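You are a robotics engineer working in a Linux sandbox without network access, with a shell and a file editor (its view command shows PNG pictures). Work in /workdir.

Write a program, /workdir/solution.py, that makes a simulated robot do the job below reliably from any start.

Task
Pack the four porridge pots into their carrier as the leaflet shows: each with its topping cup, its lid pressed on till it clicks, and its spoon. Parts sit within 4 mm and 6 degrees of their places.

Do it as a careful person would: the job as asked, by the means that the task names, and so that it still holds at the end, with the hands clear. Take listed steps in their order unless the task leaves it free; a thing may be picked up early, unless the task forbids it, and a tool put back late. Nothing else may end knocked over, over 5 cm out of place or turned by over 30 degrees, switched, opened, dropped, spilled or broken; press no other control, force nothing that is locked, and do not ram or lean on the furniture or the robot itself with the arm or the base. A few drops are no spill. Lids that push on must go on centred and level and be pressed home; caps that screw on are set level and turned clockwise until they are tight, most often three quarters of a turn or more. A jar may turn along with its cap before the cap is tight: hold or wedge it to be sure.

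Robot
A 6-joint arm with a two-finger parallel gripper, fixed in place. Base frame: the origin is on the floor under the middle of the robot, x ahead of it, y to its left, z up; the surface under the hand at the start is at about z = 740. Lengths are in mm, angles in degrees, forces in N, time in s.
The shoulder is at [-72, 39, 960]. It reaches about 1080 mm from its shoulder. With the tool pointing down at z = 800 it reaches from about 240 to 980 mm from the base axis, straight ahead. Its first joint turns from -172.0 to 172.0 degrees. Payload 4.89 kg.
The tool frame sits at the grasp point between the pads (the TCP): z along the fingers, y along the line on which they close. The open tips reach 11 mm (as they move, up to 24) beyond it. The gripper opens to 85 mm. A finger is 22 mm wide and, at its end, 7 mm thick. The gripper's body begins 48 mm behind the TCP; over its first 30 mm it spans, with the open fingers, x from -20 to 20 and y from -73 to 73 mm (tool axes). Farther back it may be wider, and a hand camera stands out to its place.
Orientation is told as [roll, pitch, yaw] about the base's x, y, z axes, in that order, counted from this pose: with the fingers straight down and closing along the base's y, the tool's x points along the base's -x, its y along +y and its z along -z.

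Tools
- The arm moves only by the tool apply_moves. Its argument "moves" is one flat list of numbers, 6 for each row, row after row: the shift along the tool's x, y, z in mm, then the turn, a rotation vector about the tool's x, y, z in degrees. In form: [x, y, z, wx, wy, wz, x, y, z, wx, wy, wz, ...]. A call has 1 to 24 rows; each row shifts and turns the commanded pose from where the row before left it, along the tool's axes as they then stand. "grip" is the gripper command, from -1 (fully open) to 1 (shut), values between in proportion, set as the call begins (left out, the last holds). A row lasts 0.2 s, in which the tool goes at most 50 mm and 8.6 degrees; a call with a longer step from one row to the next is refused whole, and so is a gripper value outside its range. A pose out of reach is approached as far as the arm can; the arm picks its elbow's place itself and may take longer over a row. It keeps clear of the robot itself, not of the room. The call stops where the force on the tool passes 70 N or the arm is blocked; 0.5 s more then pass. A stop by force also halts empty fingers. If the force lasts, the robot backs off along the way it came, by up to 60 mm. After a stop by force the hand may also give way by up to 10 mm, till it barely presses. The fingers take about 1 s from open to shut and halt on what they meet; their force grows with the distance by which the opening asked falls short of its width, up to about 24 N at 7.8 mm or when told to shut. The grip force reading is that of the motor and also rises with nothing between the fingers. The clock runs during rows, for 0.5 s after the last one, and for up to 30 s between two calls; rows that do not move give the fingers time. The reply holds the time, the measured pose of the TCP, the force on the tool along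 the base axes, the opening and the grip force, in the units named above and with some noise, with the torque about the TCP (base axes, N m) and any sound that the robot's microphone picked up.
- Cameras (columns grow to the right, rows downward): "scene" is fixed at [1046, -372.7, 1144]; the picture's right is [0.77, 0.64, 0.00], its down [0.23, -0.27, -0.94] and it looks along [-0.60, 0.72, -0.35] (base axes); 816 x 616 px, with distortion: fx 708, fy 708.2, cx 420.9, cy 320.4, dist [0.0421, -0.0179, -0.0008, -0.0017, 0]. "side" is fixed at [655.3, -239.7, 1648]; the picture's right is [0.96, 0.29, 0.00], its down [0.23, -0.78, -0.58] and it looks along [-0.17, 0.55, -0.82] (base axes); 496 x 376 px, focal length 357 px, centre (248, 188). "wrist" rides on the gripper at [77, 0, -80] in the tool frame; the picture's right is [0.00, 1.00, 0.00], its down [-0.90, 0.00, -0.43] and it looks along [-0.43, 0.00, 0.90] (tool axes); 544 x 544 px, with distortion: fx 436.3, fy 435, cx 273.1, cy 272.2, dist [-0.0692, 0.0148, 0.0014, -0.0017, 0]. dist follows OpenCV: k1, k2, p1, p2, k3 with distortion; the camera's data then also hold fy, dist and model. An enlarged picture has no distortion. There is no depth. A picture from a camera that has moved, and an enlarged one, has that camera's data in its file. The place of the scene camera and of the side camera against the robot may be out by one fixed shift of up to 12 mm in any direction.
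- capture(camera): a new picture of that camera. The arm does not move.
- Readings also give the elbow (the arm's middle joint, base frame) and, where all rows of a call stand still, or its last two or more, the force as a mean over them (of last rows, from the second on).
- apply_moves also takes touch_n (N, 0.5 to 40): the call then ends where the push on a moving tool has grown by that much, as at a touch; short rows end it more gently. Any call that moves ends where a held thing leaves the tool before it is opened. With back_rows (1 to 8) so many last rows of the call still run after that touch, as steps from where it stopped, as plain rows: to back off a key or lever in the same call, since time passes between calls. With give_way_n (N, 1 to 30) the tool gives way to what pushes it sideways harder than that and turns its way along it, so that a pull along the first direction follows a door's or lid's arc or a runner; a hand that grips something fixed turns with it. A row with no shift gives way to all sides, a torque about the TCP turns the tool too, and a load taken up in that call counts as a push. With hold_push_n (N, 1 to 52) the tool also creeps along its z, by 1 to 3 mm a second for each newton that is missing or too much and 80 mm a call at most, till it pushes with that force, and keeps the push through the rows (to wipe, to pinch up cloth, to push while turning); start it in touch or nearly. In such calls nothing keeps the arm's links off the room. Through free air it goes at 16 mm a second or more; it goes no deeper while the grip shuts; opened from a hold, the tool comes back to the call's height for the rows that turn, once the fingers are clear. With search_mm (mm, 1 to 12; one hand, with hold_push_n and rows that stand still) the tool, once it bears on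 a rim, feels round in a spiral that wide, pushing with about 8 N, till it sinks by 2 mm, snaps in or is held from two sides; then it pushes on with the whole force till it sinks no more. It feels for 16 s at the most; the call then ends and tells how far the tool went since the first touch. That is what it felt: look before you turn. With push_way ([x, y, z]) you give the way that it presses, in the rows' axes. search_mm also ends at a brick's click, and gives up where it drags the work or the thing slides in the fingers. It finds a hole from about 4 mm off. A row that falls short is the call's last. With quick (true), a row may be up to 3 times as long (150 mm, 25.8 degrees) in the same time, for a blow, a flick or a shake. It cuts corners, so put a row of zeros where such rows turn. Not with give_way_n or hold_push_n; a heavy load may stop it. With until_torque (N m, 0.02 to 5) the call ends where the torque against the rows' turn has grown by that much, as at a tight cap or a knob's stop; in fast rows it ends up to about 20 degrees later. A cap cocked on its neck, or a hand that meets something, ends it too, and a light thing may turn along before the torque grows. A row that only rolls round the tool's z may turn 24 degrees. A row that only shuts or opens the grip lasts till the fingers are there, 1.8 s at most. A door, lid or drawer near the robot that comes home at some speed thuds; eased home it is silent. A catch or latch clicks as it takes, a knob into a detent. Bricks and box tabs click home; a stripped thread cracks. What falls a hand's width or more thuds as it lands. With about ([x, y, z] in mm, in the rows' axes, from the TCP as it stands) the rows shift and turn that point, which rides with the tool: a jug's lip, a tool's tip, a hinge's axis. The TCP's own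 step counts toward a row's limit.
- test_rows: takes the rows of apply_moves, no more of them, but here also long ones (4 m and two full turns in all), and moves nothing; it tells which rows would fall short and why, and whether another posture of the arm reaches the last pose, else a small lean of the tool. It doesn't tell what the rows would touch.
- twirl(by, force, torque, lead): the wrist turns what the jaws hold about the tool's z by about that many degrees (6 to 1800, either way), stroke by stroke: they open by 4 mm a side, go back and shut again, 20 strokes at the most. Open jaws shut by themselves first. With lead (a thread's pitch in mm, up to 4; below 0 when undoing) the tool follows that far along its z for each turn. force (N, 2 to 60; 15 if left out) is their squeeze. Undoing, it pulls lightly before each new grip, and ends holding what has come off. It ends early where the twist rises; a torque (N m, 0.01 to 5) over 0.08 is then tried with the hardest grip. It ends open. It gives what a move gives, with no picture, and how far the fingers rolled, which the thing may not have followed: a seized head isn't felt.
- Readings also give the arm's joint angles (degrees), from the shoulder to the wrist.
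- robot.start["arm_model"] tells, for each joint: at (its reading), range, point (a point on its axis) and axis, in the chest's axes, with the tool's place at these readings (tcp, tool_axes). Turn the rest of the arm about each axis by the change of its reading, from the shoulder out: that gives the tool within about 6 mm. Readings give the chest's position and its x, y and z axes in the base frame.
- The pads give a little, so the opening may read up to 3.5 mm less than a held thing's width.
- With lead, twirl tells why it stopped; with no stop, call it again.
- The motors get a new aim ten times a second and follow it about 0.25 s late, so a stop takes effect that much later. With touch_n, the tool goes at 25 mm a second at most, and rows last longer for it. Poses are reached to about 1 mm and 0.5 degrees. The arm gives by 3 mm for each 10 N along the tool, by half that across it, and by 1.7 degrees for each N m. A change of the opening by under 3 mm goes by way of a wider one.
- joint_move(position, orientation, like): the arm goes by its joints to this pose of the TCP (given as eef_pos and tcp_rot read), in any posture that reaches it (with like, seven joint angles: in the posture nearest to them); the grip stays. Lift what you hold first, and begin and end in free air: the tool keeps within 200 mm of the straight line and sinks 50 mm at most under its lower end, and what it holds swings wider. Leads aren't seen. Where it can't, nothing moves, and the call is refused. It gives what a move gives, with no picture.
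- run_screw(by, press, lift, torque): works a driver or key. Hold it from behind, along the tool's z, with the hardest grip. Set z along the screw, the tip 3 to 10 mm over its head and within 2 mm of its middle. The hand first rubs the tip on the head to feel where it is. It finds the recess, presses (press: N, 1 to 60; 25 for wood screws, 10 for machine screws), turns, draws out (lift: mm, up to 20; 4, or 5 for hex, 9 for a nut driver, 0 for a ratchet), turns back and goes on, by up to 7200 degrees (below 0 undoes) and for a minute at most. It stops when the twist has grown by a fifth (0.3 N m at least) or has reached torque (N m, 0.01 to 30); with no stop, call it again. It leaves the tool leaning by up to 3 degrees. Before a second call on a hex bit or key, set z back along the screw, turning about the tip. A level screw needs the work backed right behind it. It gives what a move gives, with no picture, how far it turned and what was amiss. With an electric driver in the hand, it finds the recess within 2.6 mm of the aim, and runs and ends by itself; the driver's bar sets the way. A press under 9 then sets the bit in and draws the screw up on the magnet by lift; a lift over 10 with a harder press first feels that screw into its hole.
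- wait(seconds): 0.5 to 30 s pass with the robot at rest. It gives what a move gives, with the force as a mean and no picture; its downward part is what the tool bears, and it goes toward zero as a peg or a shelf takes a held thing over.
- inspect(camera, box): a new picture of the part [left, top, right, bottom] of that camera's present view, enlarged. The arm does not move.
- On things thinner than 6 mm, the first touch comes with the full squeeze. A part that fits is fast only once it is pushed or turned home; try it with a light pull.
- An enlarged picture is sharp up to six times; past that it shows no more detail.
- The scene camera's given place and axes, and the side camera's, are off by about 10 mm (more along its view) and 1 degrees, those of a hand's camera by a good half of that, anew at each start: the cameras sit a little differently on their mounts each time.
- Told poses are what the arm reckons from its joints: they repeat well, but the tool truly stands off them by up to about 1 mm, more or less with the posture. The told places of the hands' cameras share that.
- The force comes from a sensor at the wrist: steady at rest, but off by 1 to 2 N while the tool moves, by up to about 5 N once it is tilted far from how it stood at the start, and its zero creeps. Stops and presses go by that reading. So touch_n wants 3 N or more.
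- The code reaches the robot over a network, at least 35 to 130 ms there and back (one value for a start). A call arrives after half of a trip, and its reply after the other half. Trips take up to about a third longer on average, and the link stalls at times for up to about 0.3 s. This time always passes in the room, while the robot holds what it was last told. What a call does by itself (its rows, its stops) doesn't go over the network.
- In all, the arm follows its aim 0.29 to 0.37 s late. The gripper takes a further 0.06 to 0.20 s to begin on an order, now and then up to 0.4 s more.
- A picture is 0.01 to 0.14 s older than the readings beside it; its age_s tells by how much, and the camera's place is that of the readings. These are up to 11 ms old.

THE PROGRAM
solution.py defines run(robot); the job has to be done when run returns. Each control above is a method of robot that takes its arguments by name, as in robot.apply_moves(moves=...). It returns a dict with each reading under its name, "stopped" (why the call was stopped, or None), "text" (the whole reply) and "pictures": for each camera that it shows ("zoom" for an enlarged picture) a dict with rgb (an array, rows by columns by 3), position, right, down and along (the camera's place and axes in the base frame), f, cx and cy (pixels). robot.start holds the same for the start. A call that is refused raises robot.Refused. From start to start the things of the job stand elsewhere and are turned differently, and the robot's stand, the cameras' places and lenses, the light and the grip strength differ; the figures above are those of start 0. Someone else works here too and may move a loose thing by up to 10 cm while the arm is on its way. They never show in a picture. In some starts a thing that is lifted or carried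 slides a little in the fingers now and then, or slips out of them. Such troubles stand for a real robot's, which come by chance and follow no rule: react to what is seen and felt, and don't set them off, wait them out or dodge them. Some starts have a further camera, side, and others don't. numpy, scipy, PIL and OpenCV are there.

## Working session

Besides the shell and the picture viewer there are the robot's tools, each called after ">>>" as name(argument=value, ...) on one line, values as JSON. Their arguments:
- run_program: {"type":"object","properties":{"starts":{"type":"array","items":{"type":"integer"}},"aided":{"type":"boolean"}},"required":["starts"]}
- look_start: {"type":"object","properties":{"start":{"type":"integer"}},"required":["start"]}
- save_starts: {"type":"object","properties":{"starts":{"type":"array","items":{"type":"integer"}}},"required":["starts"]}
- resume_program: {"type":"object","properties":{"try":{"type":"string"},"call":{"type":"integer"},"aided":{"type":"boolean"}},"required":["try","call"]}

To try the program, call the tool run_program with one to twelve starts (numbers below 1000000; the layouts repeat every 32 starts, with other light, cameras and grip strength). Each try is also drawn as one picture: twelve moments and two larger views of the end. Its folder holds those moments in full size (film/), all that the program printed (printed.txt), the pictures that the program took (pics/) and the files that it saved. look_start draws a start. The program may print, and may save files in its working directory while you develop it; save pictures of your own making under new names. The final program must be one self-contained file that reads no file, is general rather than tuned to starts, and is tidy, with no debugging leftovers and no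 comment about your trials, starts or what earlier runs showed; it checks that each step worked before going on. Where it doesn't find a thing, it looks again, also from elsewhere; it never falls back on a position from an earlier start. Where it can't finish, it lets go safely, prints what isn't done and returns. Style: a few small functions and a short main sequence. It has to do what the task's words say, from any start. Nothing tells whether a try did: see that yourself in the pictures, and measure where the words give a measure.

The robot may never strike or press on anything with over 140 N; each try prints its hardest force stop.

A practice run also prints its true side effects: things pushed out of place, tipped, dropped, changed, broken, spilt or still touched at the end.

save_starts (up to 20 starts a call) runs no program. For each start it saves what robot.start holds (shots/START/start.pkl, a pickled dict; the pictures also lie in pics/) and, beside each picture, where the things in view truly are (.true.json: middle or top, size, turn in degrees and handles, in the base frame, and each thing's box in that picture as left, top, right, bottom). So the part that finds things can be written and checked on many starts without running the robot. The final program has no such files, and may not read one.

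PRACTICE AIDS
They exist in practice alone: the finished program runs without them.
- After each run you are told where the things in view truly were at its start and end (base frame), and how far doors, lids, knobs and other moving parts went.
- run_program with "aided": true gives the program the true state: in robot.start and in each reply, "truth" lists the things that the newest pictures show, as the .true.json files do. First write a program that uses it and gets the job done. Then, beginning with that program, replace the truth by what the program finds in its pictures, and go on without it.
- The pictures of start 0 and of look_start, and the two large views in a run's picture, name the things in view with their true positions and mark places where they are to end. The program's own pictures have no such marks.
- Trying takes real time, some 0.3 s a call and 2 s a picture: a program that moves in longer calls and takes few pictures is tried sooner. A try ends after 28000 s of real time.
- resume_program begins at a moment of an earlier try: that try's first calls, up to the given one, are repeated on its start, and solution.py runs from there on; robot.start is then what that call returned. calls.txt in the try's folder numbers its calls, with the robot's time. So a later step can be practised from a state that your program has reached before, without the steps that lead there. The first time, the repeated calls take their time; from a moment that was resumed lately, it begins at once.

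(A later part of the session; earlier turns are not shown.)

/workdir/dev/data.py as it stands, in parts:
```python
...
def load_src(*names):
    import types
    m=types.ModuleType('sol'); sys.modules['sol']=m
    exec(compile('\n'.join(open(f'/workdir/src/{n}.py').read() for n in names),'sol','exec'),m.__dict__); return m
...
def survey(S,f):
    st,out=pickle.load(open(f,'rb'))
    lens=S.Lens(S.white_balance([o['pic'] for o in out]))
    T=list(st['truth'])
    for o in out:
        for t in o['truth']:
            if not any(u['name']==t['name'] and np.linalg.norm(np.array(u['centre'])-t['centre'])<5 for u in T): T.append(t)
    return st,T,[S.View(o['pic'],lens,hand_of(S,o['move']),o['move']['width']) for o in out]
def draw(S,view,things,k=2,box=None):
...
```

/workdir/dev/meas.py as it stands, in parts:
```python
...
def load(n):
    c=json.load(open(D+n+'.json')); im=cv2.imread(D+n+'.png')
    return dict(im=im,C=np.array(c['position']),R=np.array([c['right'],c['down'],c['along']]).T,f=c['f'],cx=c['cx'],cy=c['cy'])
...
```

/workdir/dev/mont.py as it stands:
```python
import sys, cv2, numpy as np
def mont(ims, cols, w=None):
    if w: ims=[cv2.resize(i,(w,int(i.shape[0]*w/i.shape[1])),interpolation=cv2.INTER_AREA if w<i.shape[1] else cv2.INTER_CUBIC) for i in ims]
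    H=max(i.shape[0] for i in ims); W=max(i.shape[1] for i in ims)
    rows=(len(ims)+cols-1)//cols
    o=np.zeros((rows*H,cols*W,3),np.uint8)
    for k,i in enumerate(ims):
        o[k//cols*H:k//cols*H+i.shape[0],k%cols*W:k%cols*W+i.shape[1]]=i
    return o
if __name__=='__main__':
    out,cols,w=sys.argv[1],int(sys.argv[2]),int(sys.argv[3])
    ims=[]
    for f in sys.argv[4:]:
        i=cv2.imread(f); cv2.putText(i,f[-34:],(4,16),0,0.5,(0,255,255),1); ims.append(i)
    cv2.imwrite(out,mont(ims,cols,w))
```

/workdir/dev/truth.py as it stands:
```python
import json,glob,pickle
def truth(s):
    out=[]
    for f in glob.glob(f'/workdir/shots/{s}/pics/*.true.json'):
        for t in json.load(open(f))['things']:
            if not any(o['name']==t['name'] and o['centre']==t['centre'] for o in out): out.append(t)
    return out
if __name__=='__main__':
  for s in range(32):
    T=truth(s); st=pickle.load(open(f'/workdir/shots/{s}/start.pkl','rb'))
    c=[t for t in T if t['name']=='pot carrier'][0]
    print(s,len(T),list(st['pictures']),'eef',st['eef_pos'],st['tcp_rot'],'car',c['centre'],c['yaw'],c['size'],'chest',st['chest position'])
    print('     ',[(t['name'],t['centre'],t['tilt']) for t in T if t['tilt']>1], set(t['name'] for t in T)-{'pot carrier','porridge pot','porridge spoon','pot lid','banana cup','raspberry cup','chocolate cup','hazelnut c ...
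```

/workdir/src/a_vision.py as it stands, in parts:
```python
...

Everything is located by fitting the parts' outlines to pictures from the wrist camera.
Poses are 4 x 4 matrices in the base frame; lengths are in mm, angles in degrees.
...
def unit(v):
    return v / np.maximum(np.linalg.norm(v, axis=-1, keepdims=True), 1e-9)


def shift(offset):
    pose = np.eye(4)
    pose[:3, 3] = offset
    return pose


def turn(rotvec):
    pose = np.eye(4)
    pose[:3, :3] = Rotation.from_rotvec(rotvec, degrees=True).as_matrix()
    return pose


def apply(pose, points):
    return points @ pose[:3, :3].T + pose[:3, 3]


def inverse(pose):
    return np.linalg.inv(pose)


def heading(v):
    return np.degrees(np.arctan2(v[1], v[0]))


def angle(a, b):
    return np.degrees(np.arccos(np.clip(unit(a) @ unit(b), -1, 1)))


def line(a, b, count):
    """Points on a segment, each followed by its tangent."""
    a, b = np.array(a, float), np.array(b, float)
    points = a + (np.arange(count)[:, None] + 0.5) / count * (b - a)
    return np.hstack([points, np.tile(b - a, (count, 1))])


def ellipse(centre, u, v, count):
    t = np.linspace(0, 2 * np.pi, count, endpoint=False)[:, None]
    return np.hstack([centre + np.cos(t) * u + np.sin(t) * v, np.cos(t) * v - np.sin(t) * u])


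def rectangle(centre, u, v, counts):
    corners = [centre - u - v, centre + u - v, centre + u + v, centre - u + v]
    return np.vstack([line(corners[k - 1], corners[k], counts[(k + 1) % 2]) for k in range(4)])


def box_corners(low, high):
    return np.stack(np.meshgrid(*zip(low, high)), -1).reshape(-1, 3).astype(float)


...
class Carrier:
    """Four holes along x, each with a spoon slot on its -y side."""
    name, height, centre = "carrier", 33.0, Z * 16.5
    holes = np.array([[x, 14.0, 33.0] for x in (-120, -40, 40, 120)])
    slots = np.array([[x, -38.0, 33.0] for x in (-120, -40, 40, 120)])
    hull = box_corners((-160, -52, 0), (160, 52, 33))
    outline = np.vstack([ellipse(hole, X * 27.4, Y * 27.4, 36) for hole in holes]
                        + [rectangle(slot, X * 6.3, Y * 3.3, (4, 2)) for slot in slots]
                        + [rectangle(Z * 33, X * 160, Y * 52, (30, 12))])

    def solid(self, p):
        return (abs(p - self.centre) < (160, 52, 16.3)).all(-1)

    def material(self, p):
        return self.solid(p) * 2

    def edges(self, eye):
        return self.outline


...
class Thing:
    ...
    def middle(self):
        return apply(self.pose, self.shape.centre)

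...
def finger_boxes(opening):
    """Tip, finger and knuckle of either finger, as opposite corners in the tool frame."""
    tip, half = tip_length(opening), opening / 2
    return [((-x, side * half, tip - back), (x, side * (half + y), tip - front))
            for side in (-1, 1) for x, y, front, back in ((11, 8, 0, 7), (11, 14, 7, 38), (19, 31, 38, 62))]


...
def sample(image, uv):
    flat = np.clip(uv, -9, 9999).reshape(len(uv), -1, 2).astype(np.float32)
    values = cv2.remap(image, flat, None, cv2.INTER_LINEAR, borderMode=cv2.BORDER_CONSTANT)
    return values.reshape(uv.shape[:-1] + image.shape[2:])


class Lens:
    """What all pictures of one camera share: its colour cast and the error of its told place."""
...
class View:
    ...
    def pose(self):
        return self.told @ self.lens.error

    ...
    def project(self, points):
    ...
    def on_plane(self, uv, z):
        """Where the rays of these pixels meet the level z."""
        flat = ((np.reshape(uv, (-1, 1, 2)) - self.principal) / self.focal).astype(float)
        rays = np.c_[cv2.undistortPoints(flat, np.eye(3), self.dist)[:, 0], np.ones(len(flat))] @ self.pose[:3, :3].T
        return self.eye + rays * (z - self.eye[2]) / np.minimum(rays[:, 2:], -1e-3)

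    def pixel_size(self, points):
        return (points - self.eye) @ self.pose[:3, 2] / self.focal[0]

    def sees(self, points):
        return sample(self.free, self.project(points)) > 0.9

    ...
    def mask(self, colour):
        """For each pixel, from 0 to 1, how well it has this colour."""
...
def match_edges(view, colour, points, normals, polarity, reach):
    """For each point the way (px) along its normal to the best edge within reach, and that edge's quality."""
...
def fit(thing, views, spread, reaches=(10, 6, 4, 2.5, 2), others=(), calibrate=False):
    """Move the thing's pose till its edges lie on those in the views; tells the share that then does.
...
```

View /workdir/start0/pics/000_scene.png

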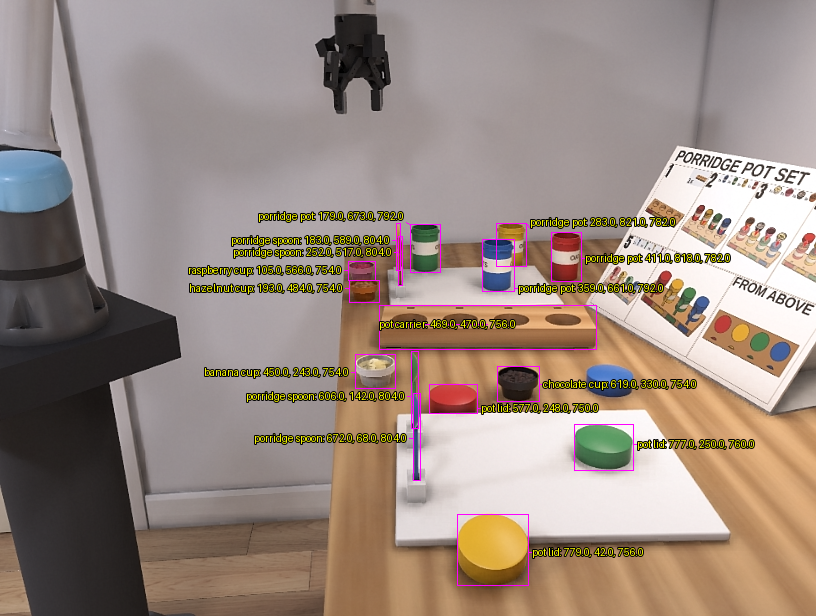

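```bash
cd /workdir/dev && cat > t2.py <<'E'
from data import *
S=load_src('a_vision'); np.set_printoptions(suppress=True,precision=2,linewidth=200)
X,Y,Z=np.eye(3)
def setdims(d):
    p,hy,hr,sy,sx,sw,L,W=d
    C=S.CARRIER
    xs=np.array([-1.5,-.5,.5,1.5])*p
    C.holes=np.array([[x,hy,33] for x in xs]); C.slots=np.array([[x,sy,33] for x in xs])
    C.outline=np.vstack([S.ellipse(h,X*hr,Y*hr,36) for h in C.holes]+[S.rectangle(s,X*sx,Y*sw,(4,2)) for s in C.slots]+[S.rectangle(Z*33,X*L,Y*W,(30,12))])
D=[]
for f in sorted(glob.glob('/workdir/runs/009_*/data.pkl')):
    st,T,V=survey(S,f); t=[t for t in T if 'carrier' in t['name']][0]; D.append((t,V))
d=np.array([78,14,27.4,-37,6.3,3.3,160,52.])
for it in range(5):
    setdims(d); res=[];sup=[];E=[]
    for t,V in D:
        V[0].lens.error=np.eye(4)
        c=S.Thing(S.CARRIER,None,S.shift([*t['centre'][:2],740])@S.turn(S.Z*t['yaw']))
        S.fit(c,V[-2:],[20,20,.01,.01,.01,5],(24,16,12,8,6,4),calibrate=True)
        sup.append(S.fit(c,V,[20,20,.01,.01,.01,5],(6,4,3,2,2),calibrate=True))
        e=V[0].lens.error; E.append(np.r_[e[:3,3],S.Rotation.from_matrix(e[:3,:3]).as_rotvec(degrees=True),c.middle[:2]-t['centre'][:2]])
        for v in V[-2:]:
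            o=S.CARRIER.outline; P=S.apply(c.pose,o[:,:3]); ok=v.sees(P)
            N=S.unit(np.cross(o[:,3:]@c.pose[:3,:3].T,P-v.eye))
            w,q=S.match_edges(v,None,P,N,np.zeros(len(P),int),3)
            J=[]
            for k in range(8):
                dd=d.copy(); dd[k]+=.1; setdims(dd); J.append(((S.apply(c.pose,S.CARRIER.outline[:,:3])-P)*N).sum(1)/v.pixel_size(P)*10)
            setdims(d)
            res.append(np.c_[np.array(J).T,w,q][ok&(q>.5)])
    R=np.vstack(res); w=np.ones(len(R))
    for k in range(5):
        st=np.linalg.lstsq(R[:,:8]*w[:,None],R[:,8]*w,rcond=None)[0]; w=1/np.sqrt(1+((R[:,8]-R[:,:8]@st)/.5)**2)
    d=d+st; print(d,np.mean(sup),np.array(E).std(0),np.array(E).mean(0))
print(np.array(E),np.array(sup))
cv2.imwrite('/workdir/view/a.png',mont([draw(S,v,[c]) for v in V[-2:]],2))
E
python3 t2.py
```

```text
[ 78.05  14.17  26.9  -37.84   6.     2.73 160.11  52.07] 0.7621498839942574 [3.15 4.07 9.09 0.38 0.38 0.35 0.61 0.78] [ 0.86 -0.11  2.07 -0.12  0.06  0.01 -0.02  0.24]
[ 78.02  14.12  26.89 -37.87   5.95   2.73 160.05  52.05] 0.9290325328154182 [3.28 4.03 9.12 0.4  0.37 0.35 0.61 0.77] [ 1.   -0.1   2.18 -0.11  0.03  0.02 -0.02  0.19]
[ 78.    14.08  26.88 -37.89   5.95   2.73 160.02  52.04] 0.9316576743878904 [3.28 4.02 9.12 0.4  0.37 0.35 0.61 0.77] [ 1.   -0.08  2.23 -0.11  0.03  0.02 -0.01  0.2 ]
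[ 77.99  14.06  26.88 -37.91   5.95   2.73 160.    52.04] 0.9324943978368805 [3.28 4.03 9.12 0.4  0.37 0.35 0.61 0.77] [ 1.   -0.08  2.26 -0.1   0.03  0.02 -0.01  0.2 ]
[ 77.99  14.05  26.88 -37.92   5.95   2.73 159.99  52.03] 0.9329898115649362 [3.28 4.02 9.12 0.4  0.37 0.35 0.61 0.77] [ 1.   -0.07  2.27 -0.1   0.03  0.02 -0.    0.21]
[[  3.91   1.47  -2.19   0.65   0.25   0.24   0.87  -0.74]
 [  1.35   6.45  22.89  -0.32  -0.11   0.53   0.88  -0.57]
 [  5.64  -1.77  -2.54  -0.06   0.62  -0.    -0.07  -0.66]
 [ -0.89  -1.3   -2.3   -0.95   0.38  -0.32  -0.67  -0.87]
 [ -2.42  -4.27   0.91   0.06  -0.73  -0.33  -0.4    0.41]
 [ -5.87  -0.42  -1.37   0.54  -0.28  -0.18   0.73   0.51]
 [  1.38  -3.65   9.78  -0.23   0.27   0.2   -1.33   1.09]
 [  4.69   0.28 -17.01  -0.44  -0.     0.58   0.13   0.67]
 [ -1.71  -4.64   7.44  -0.02   0.    -0.09  -0.22   0.33]
 [ -0.51   0.18  -0.71  -0.04   0.25   0.36  -0.01  -0.26]
 [  2.02   9.28   5.92  -0.29  -0.52  -0.22   0.14   1.07]
 [  4.45  -2.51   6.42  -0.14   0.27  -0.57  -0.05   1.5 ]] [0.94 0.95 0.9  0.94 0.95 0.92 0.91 0.95 0.92 0.95 0.92 0.93]
```

View /workdir/view/a.png

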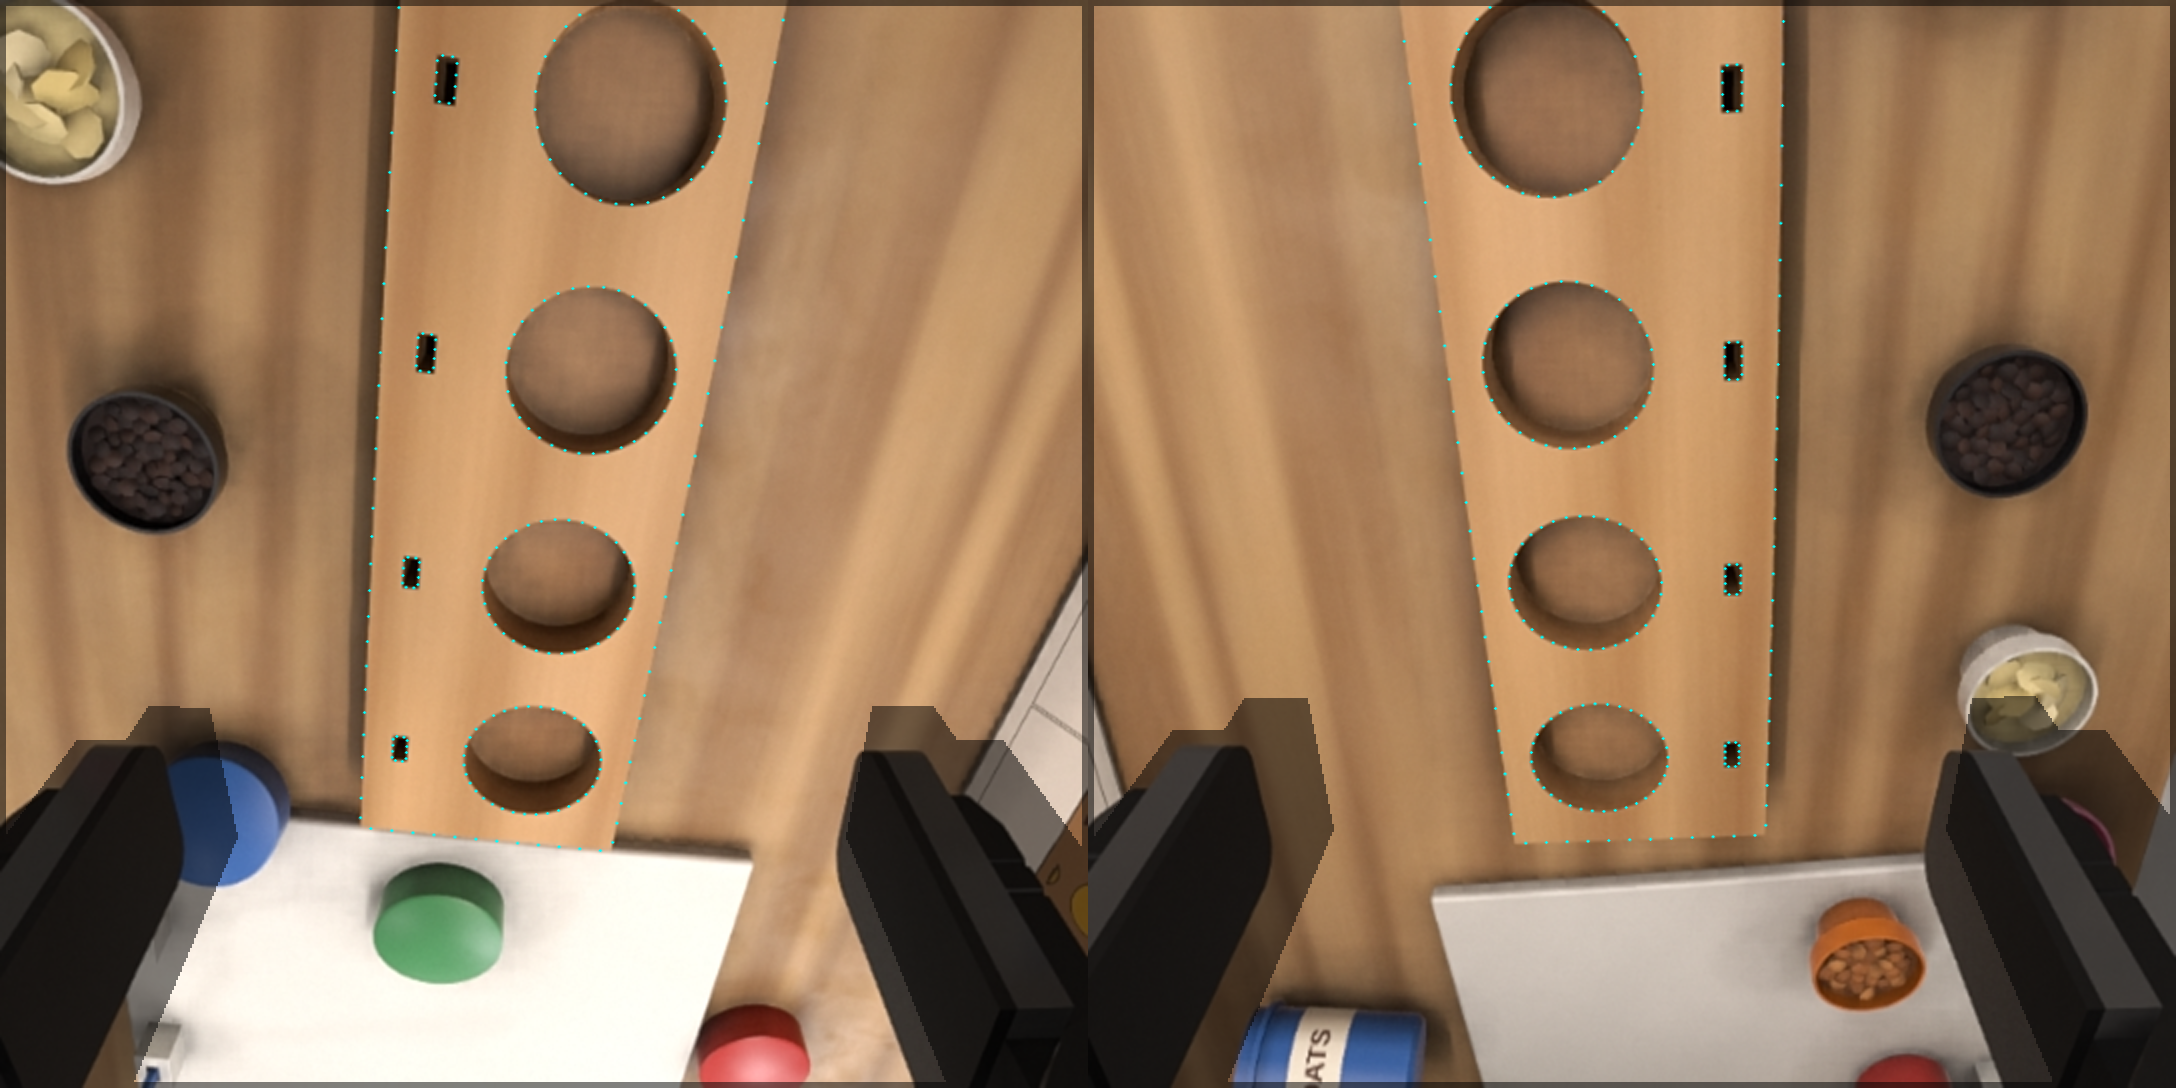

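```bash
cd /workdir && python3 - <<'E'
import re
s=open('src/a_vision.py').read()
s=s.replace("[[x, 14.0, 33.0] for x in (-120, -40, 40, 120)]","[[x, 14.0, 33.0] for x in (-117, -39, 39, 117)]").replace("[[x, -38.0, 33.0] for x in (-120, -40, 40, 120)]","[[x, -38.0, 33.0] for x in (-117, -39, 39, 117)]")
s=s.replace("X * 27.4, Y * 27.4","X * 26.9, Y * 26.9").replace("X * 6.3, Y * 3.3","X * 5.9, Y * 2.75")
open('src/a_vision.py','w').write(s)
E
cd dev && cat > t3.py <<'E'
from data import *
S=load_src('a_vision'); np.set_printoptions(suppress=True,precision=2,linewidth=200)
ims=[]
for n in (33,42,47,44):
    st,T,V=survey(S,f'/workdir/runs/009_start{n}/data.pkl'); t=[t for t in T if 'carrier' in t['name']][0]
    c=S.Thing(S.CARRIER,None,S.shift([*t['centre'][:2],740])@S.turn(S.Z*t['yaw']))
    S.fit(c,V[-2:],[20,20,.01,.01,.01,5],(24,16,12,8,6,4),calibrate=True)
    print(S.fit(c,V,[20,20,.01,.01,.01,5],(6,4,3,2,2),calibrate=True),V[0].lens.error[:3,3],V[0].focal,S.apply(S.inverse(V[0].hand),V[0].told[:3,3]))
    v=V[-1]; im=cv2.resize(v.rgb[...,::-1].copy(),None,fx=2,fy=2)
    for lo,hi in S.finger_boxes(85):
        cv2.polylines(im,[cv2.convexHull((v.project(S.apply(v.hand,S.box_corners(lo,hi)))*2).astype(np.int32))],True,(0,255,0))
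    ims.append(im[560:])
cv2.imwrite('/workdir/view/a.png',mont(ims,2,900))
E
python3 t3.py
```

```text
0.945747507510667 [ 1.35  6.46 22.87] [436.3 435. ] [ 77.57  -0.03 -80.26]
0.9480950415677377 [  4.68   0.27 -17.01] [436.3 435. ] [ 75.07  -0.47 -77.43]
0.9203910048073175 [2.02 9.29 5.92] [436.3 435. ] [ 78.95  -0.72 -79.12]
0.9453245351672631 [-0.5   0.17 -0.72] [436.3 435. ] [ 76.4   -0.23 -80.  ]
```

View /workdir/view/a.png

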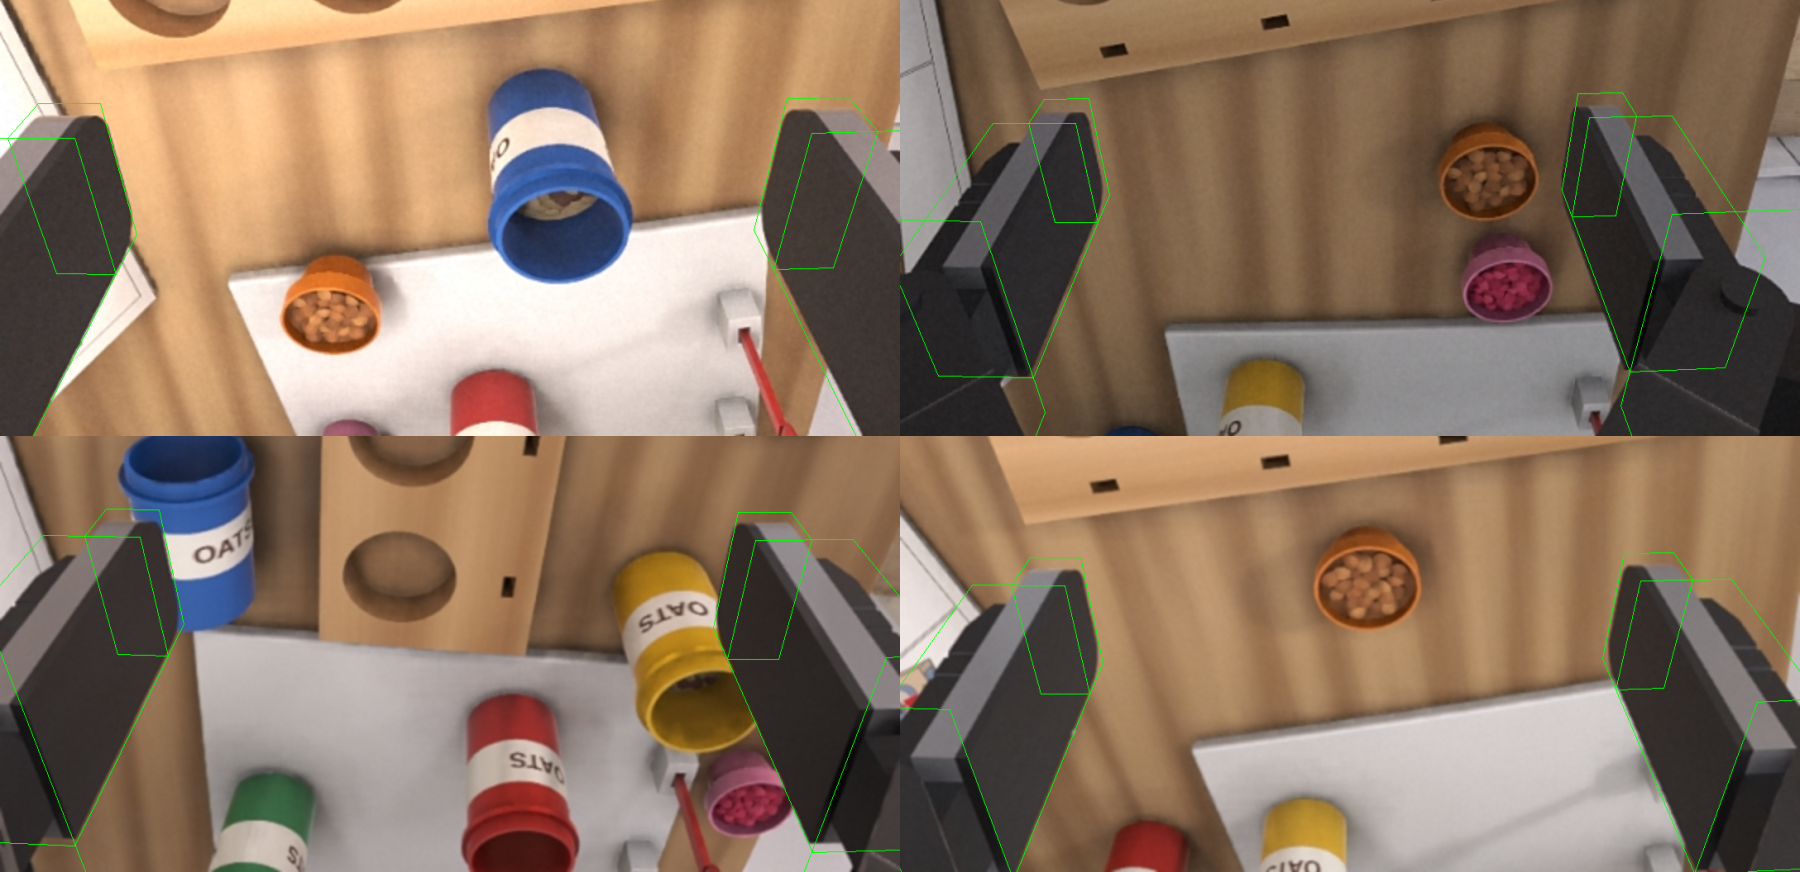

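```bash
cd /workdir
cd dev && python3 - <<'E'
from data import *
S=load_src('a_vision')
st,T,V=survey(S,'/workdir/runs/009_start34/data.pkl')
cv2.imwrite('/workdir/view/a.png',mont([v.rgb[...,::-1].copy() for v in V],4,480))
from truth import truth
import numpy as np
for s in range(32):
    T=truth(s); st=pickle.load(open(f'/workdir/shots/{s}/start.pkl','rb'))
    az=lambda p:np.degrees(np.arctan2(p[1],p[0]-60)); c=[t for t in T if 'carrier' in t['name']][0]
    A=np.array([az(t['centre']) for t in T])-az(c['centre'])
    print(s,c['foot_top_z'][0],'car r%d az%d'%(np.hypot(c['centre'][0]-60,c['centre'][1]),az(c['centre'])),'%d..%d'%(A.min(),A.max()),'eef az%d r%d z%d'%(az(st['eef_pos'])-az(c['centre']),np.hypot(st['eef_pos'][0]-60,st['eef_pos'][1]),st['eef_pos'][2]),st['tcp_rot'][2],end=' | ' if s%2==0 else '\n')
E
```

```text
0 740.0 car r623 az48 -45..36 eef az37 r589 z1063 0.0 | 1 740.0 car r767 az47 -36..30 eef az-38 r500 z1065 0.0
2 740.0 car r727 az47 -28..35 eef az0 r590 z1026 0.0 | 3 740.0 car r759 az57 -31..29 eef az26 r580 z1009 0.0
4 740.0 car r640 az46 -38..41 eef az20 r456 z1043 0.0 | 5 740.0 car r694 az50 -33..40 eef az33 r478 z1008 -0.1
6 740.0 car r701 az54 -33..37 eef az-5 r490 z1021 -0.1 | 7 740.0 car r661 az45 -32..35 eef az-31 r501 z1068 0.0
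8 740.0 car r705 az59 -33..31 eef az-26 r560 z1075 -0.1 | 9 740.0 car r576 az47 -41..34 eef az-7 r517 z1015 0.0
10 740.0 car r584 az48 -37..48 eef az47 r560 z998 0.0 | 11 740.0 car r631 az51 -47..34 eef az36 r604 z1083 0.0
12 740.0 car r772 az40 -32..38 eef az41 r493 z1057 0.0 | 13 740.0 car r653 az42 -43..40 eef az-29 r523 z1095 0.0
14 740.0 car r682 az51 -43..34 eef az-23 r538 z1049 0.0 | 15 740.0 car r651 az55 -41..36 eef az-46 r500 z1073 0.0
16 740.0 car r740 az46 -30..35 eef az25 r588 z1038 0.0 | 17 740.0 car r680 az41 -40..38 eef az38 r418 z1015 0.1
18 740.0 car r700 az54 -33..31 eef az-22 r402 z1013 0.0 | 19 740.0 car r756 az54 -37..31 eef az-21 r546 z1077 0.0
20 740.0 car r744 az50 -39..38 eef az-47 r534 z999 0.0 | 21 740.0 car r663 az59 -38..38 eef az-15 r598 z1026 0.0
22 740.0 car r619 az61 -45..37 eef az42 r474 z1077 0.0 | 23 740.0 car r759 az46 -37..37 eef az-47 r500 z1074 0.0
24 740.0 car r533 az58 -43..34 eef az37 r551 z1077 0.0 | 25 740.0 car r602 az56 -39..36 eef az35 r599 z1078 0.0
26 740.0 car r751 az-22 -37..31 eef az-38 r407 z1015 0.0 | 27 740.0 car r648 az47 -42..41 eef az-46 r563 z1043 0.0
28 740.0 car r644 az51 -40..34 eef az29 r477 z1019 0.0 | 29 740.0 car r641 az42 -41..39 eef az32 r538 z1074 0.0
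30 740.0 car r703 az39 -32..37 eef az32 r517 z1059 0.1 | 31 740.0 car r581 az57 -42..39 eef az41 r528 z1056 0.0
```

View /workdir/view/a.png

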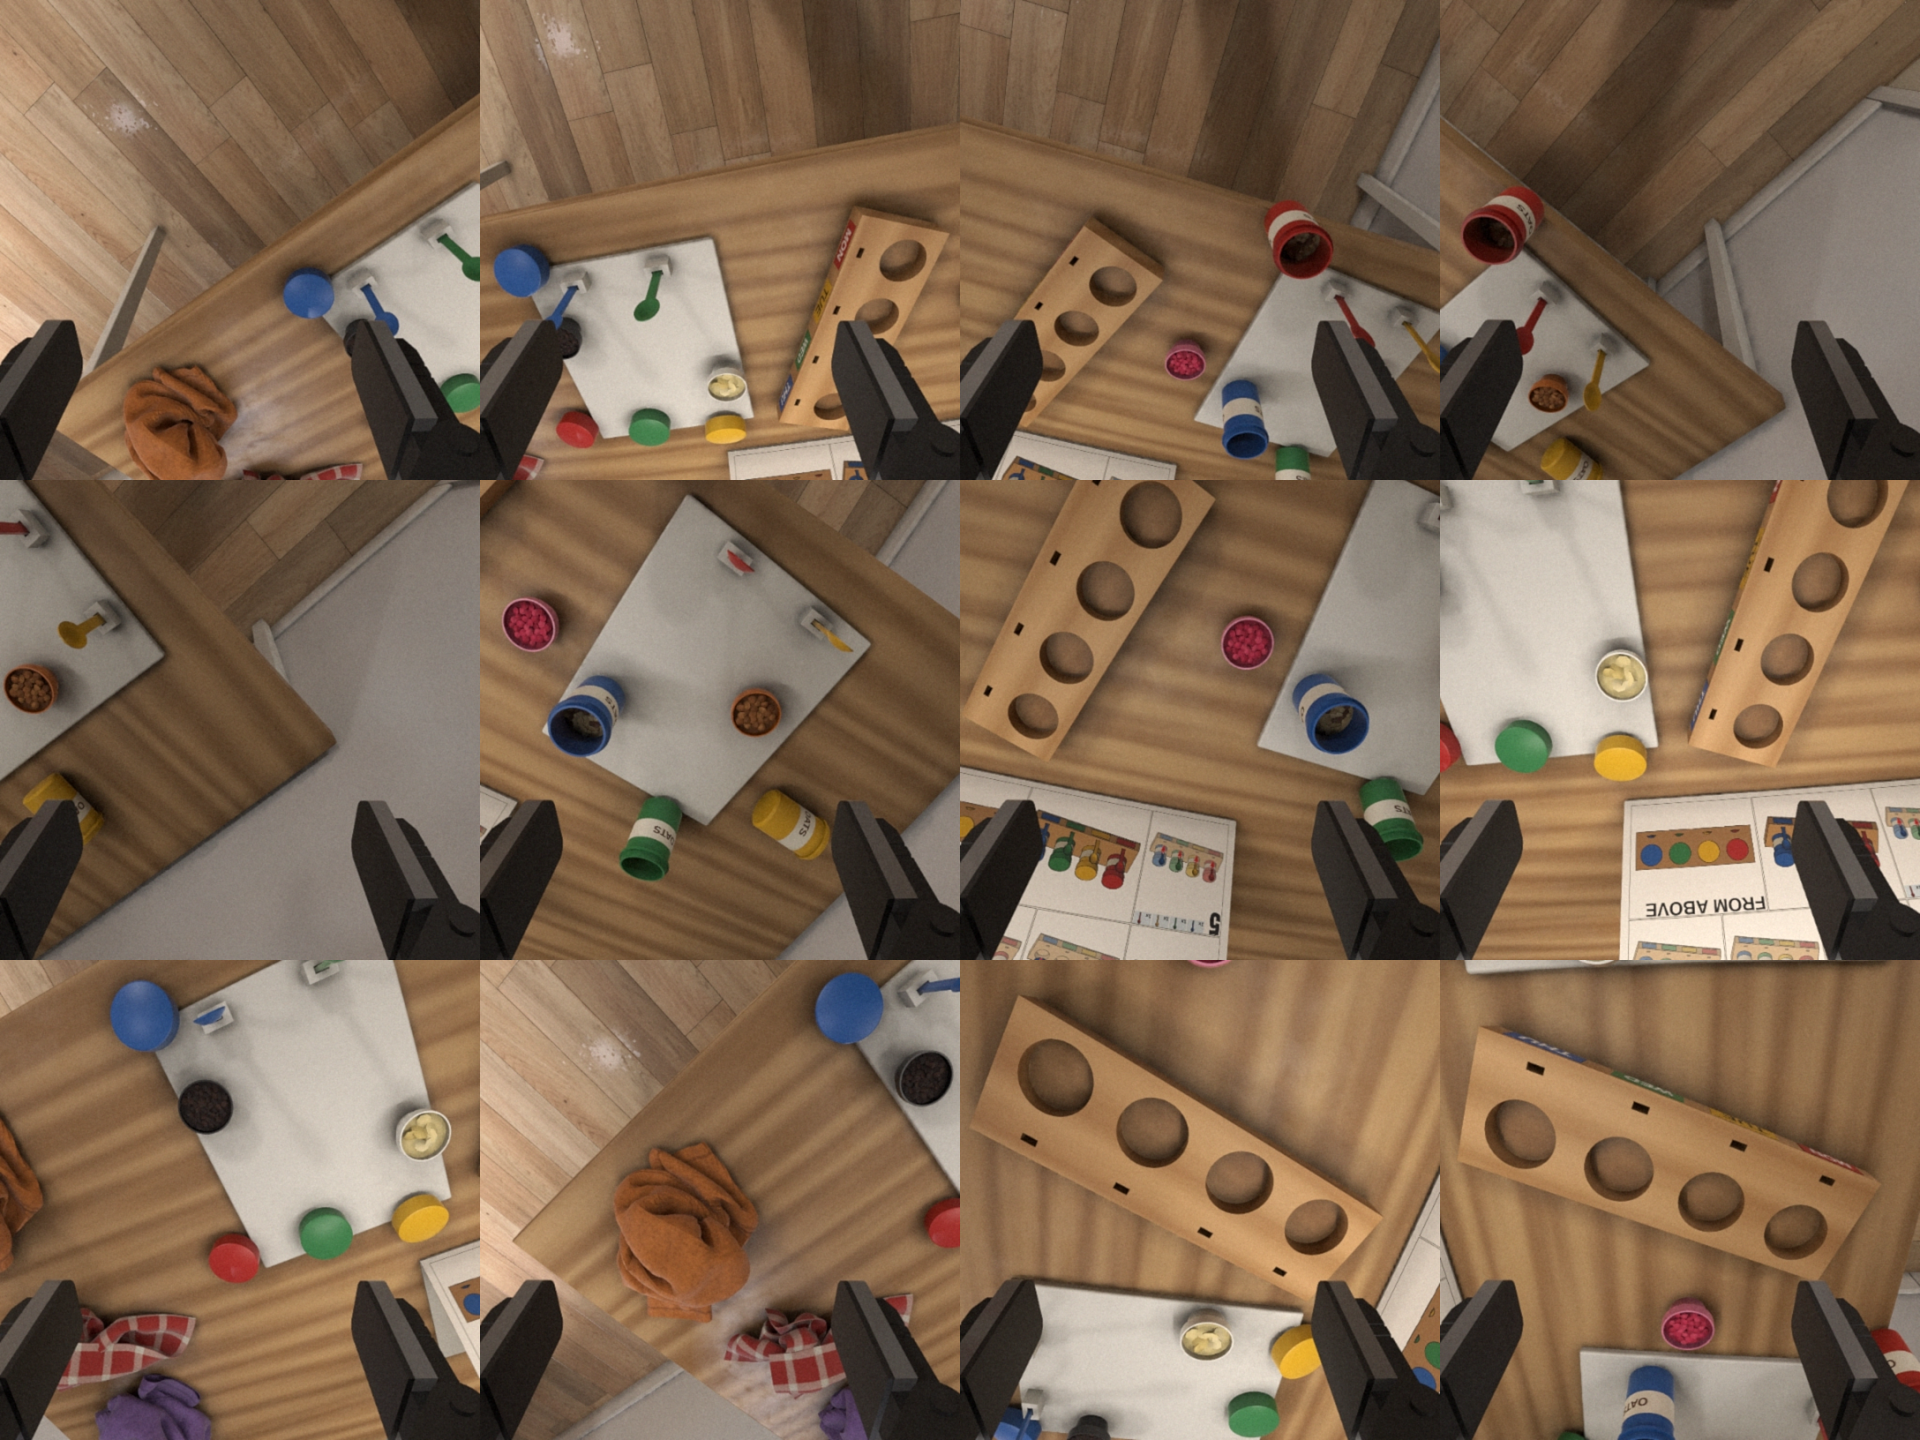

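```bash
cd /workdir/dev && cat >> data.py <<'E'
def calibrated(S,n):
    st,T,V=survey(S,f'/workdir/runs/009_start{n}/data.pkl'); t=[t for t in T if 'carrier' in t['name']][0]
    c=S.Thing(S.CARRIER,None,S.shift([*t['centre'][:2],740])@S.turn(S.Z*t['yaw']))
    S.fit(c,V[-2:],[20,20,.01,.01,.01,5],(24,16,12,8,6,4),calibrate=True)
    S.fit(c,V,[20,20,.01,.01,.01,5],(6,4,3,2,2),calibrate=True)
    return st,T,V,c
STARTS=(32,33,34,37,39,40,41,42,43,44,47,48)
E
cat > t4.py <<'E'
from data import *
S=load_src('a_vision'); np.set_printoptions(suppress=True,precision=2,linewidth=200)
sift=cv2.SIFT_create(); ims=[]
for n in (34,32,33,44):
    st,T,V,c=calibrated(S,n); P=[]
    F=[sift.detectAndCompute(cv2.resize(cv2.cvtColor(v.rgb,cv2.COLOR_RGB2GRAY),None,fx=2,fy=2),None) for v in V]
    for i in range(10):
      for j in range(i):
        ms=[m for m,k in cv2.BFMatcher().knnMatch(F[i][1],F[j][1],k=2) if m.distance<.75*k.distance]
        for m in ms:
            A=np.zeros((3,3));b=np.zeros(3);L=[]
            for v,p in((V[i],F[i][0][m.queryIdx].pt),(V[j],F[j][0][m.trainIdx].pt)):
                d=S.unit(v.on_plane((np.array(p)+.5)/2-.5,740)[0]-v.eye); M=np.eye(3)-np.outer(d,d); A+=M;b+=M@v.eye;L.append((M,v.eye))
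            p=np.linalg.solve(A+1e-9*np.eye(3),b)
            if max(np.linalg.norm(M@(p-e)) for M,e in L)<.7 and 765<p[2]<1100 and np.hypot(p[0]-60,p[1])>800: P.append(p)
    P=np.array(P); best=[]
    for k in range(500):
        q=P[np.random.choice(len(P),3,False)]; nn=S.unit(np.cross(q[1]-q[0],q[2]-q[0])); i=np.where(abs((P-q[0])@nn)<3)[0]
        if len(i)>len(best) and nn@nn>.5: best=i
    Q=P[best]; nn=np.linalg.svd(Q-Q.mean(0))[2][2]; nn*=np.sign(nn[2]); x=S.unit(np.cross(S.Z,nn)); u=np.cross(nn,x); o=Q.mean(0)-u*(Q.mean(0)[2]-740)/u[2]
    print(n,len(P),len(Q),'lean from vertical',90-S.angle(nn,S.Z),'heading',S.heading(-nn),o)
    g=o+np.arange(-350,350)[None,:,None]*x+np.arange(420,-30,-1)[:,None,None]*u
    sv=S.View(st['pictures']['scene'],S.Lens(np.ones(3)))
    st_=np.stack([np.where(v.sees(g)[...,None],S.sample(v.rgb,v.project(g)),np.nan) for v in V[4:10]]); 
    import warnings; warnings.simplefilter('ignore')
    a=np.nan_to_num(np.nanmedian(st_,0)).astype(np.uint8)
    b=S.sample(sv.rgb,sv.project(g))
    for im in(a,b):
        im=im[...,::-1].copy()
        for k in range(0,701,50): cv2.line(im,(k,440),(k,450),(0,255,0)); cv2.putText(im,str(k),(k,438),0,.35,(0,255,0))
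        for k in range(0,421,50): cv2.line(im,(0,420-k),(10,420-k),(0,255,0)); cv2.putText(im,str(k),(12,424-k),0,.35,(0,255,0))
        ims.append(im)
    for col in('red','yellow','green','blue'):
        m=S.View.mask(type('V',(),dict(rgb=a,lens=V[0].lens,masks={}))(),col)>127
        _,_,s,mid=cv2.connectedComponentsWithStats(m.astype(np.uint8)); print(col,[(round(p[0],1),round(420-p[1],1),int(k[4])) for p,k in zip(mid.tolist()[1:],s[1:]) if 300<k[4]<900 and k[4]>.7*k[2]*k[3]],end='; ')
    print()
cv2.imwrite('/workdir/view/a.png',mont(ims[:6],2))
E
python3 t4.py
```

```text
34 47 25 lean from vertical 84.59467104941028 heading 62.72832476597089 [349.26 312.45 740.  ]
red []; yellow []; green []; blue []; 
32 91 86 lean from vertical 28.625943602268514 heading 58.558846538807245 [656.78 608.3  740.  ]
red [(481.0, 75.9, 496)]; yellow [(514.4, 75.9, 515)]; green [(547.9, 76.0, 449)]; blue [(581.3, 76.0, 456)]; 
33 97 38 lean from vertical 36.815387069416225 heading 34.932831797221105 [787.2  608.08 740.  ]
red [(274.0, 91.9, 473)]; yellow [(306.9, 98.3, 490)]; green [(338.6, 104.3, 390)]; blue [(369.4, 110.1, 369)]; 
44 36 14 lean from vertical 86.36044930922132 heading 32.38657627728112 [417.05 108.02 740.  ]
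red []; yellow []; green []; blue []; 
```

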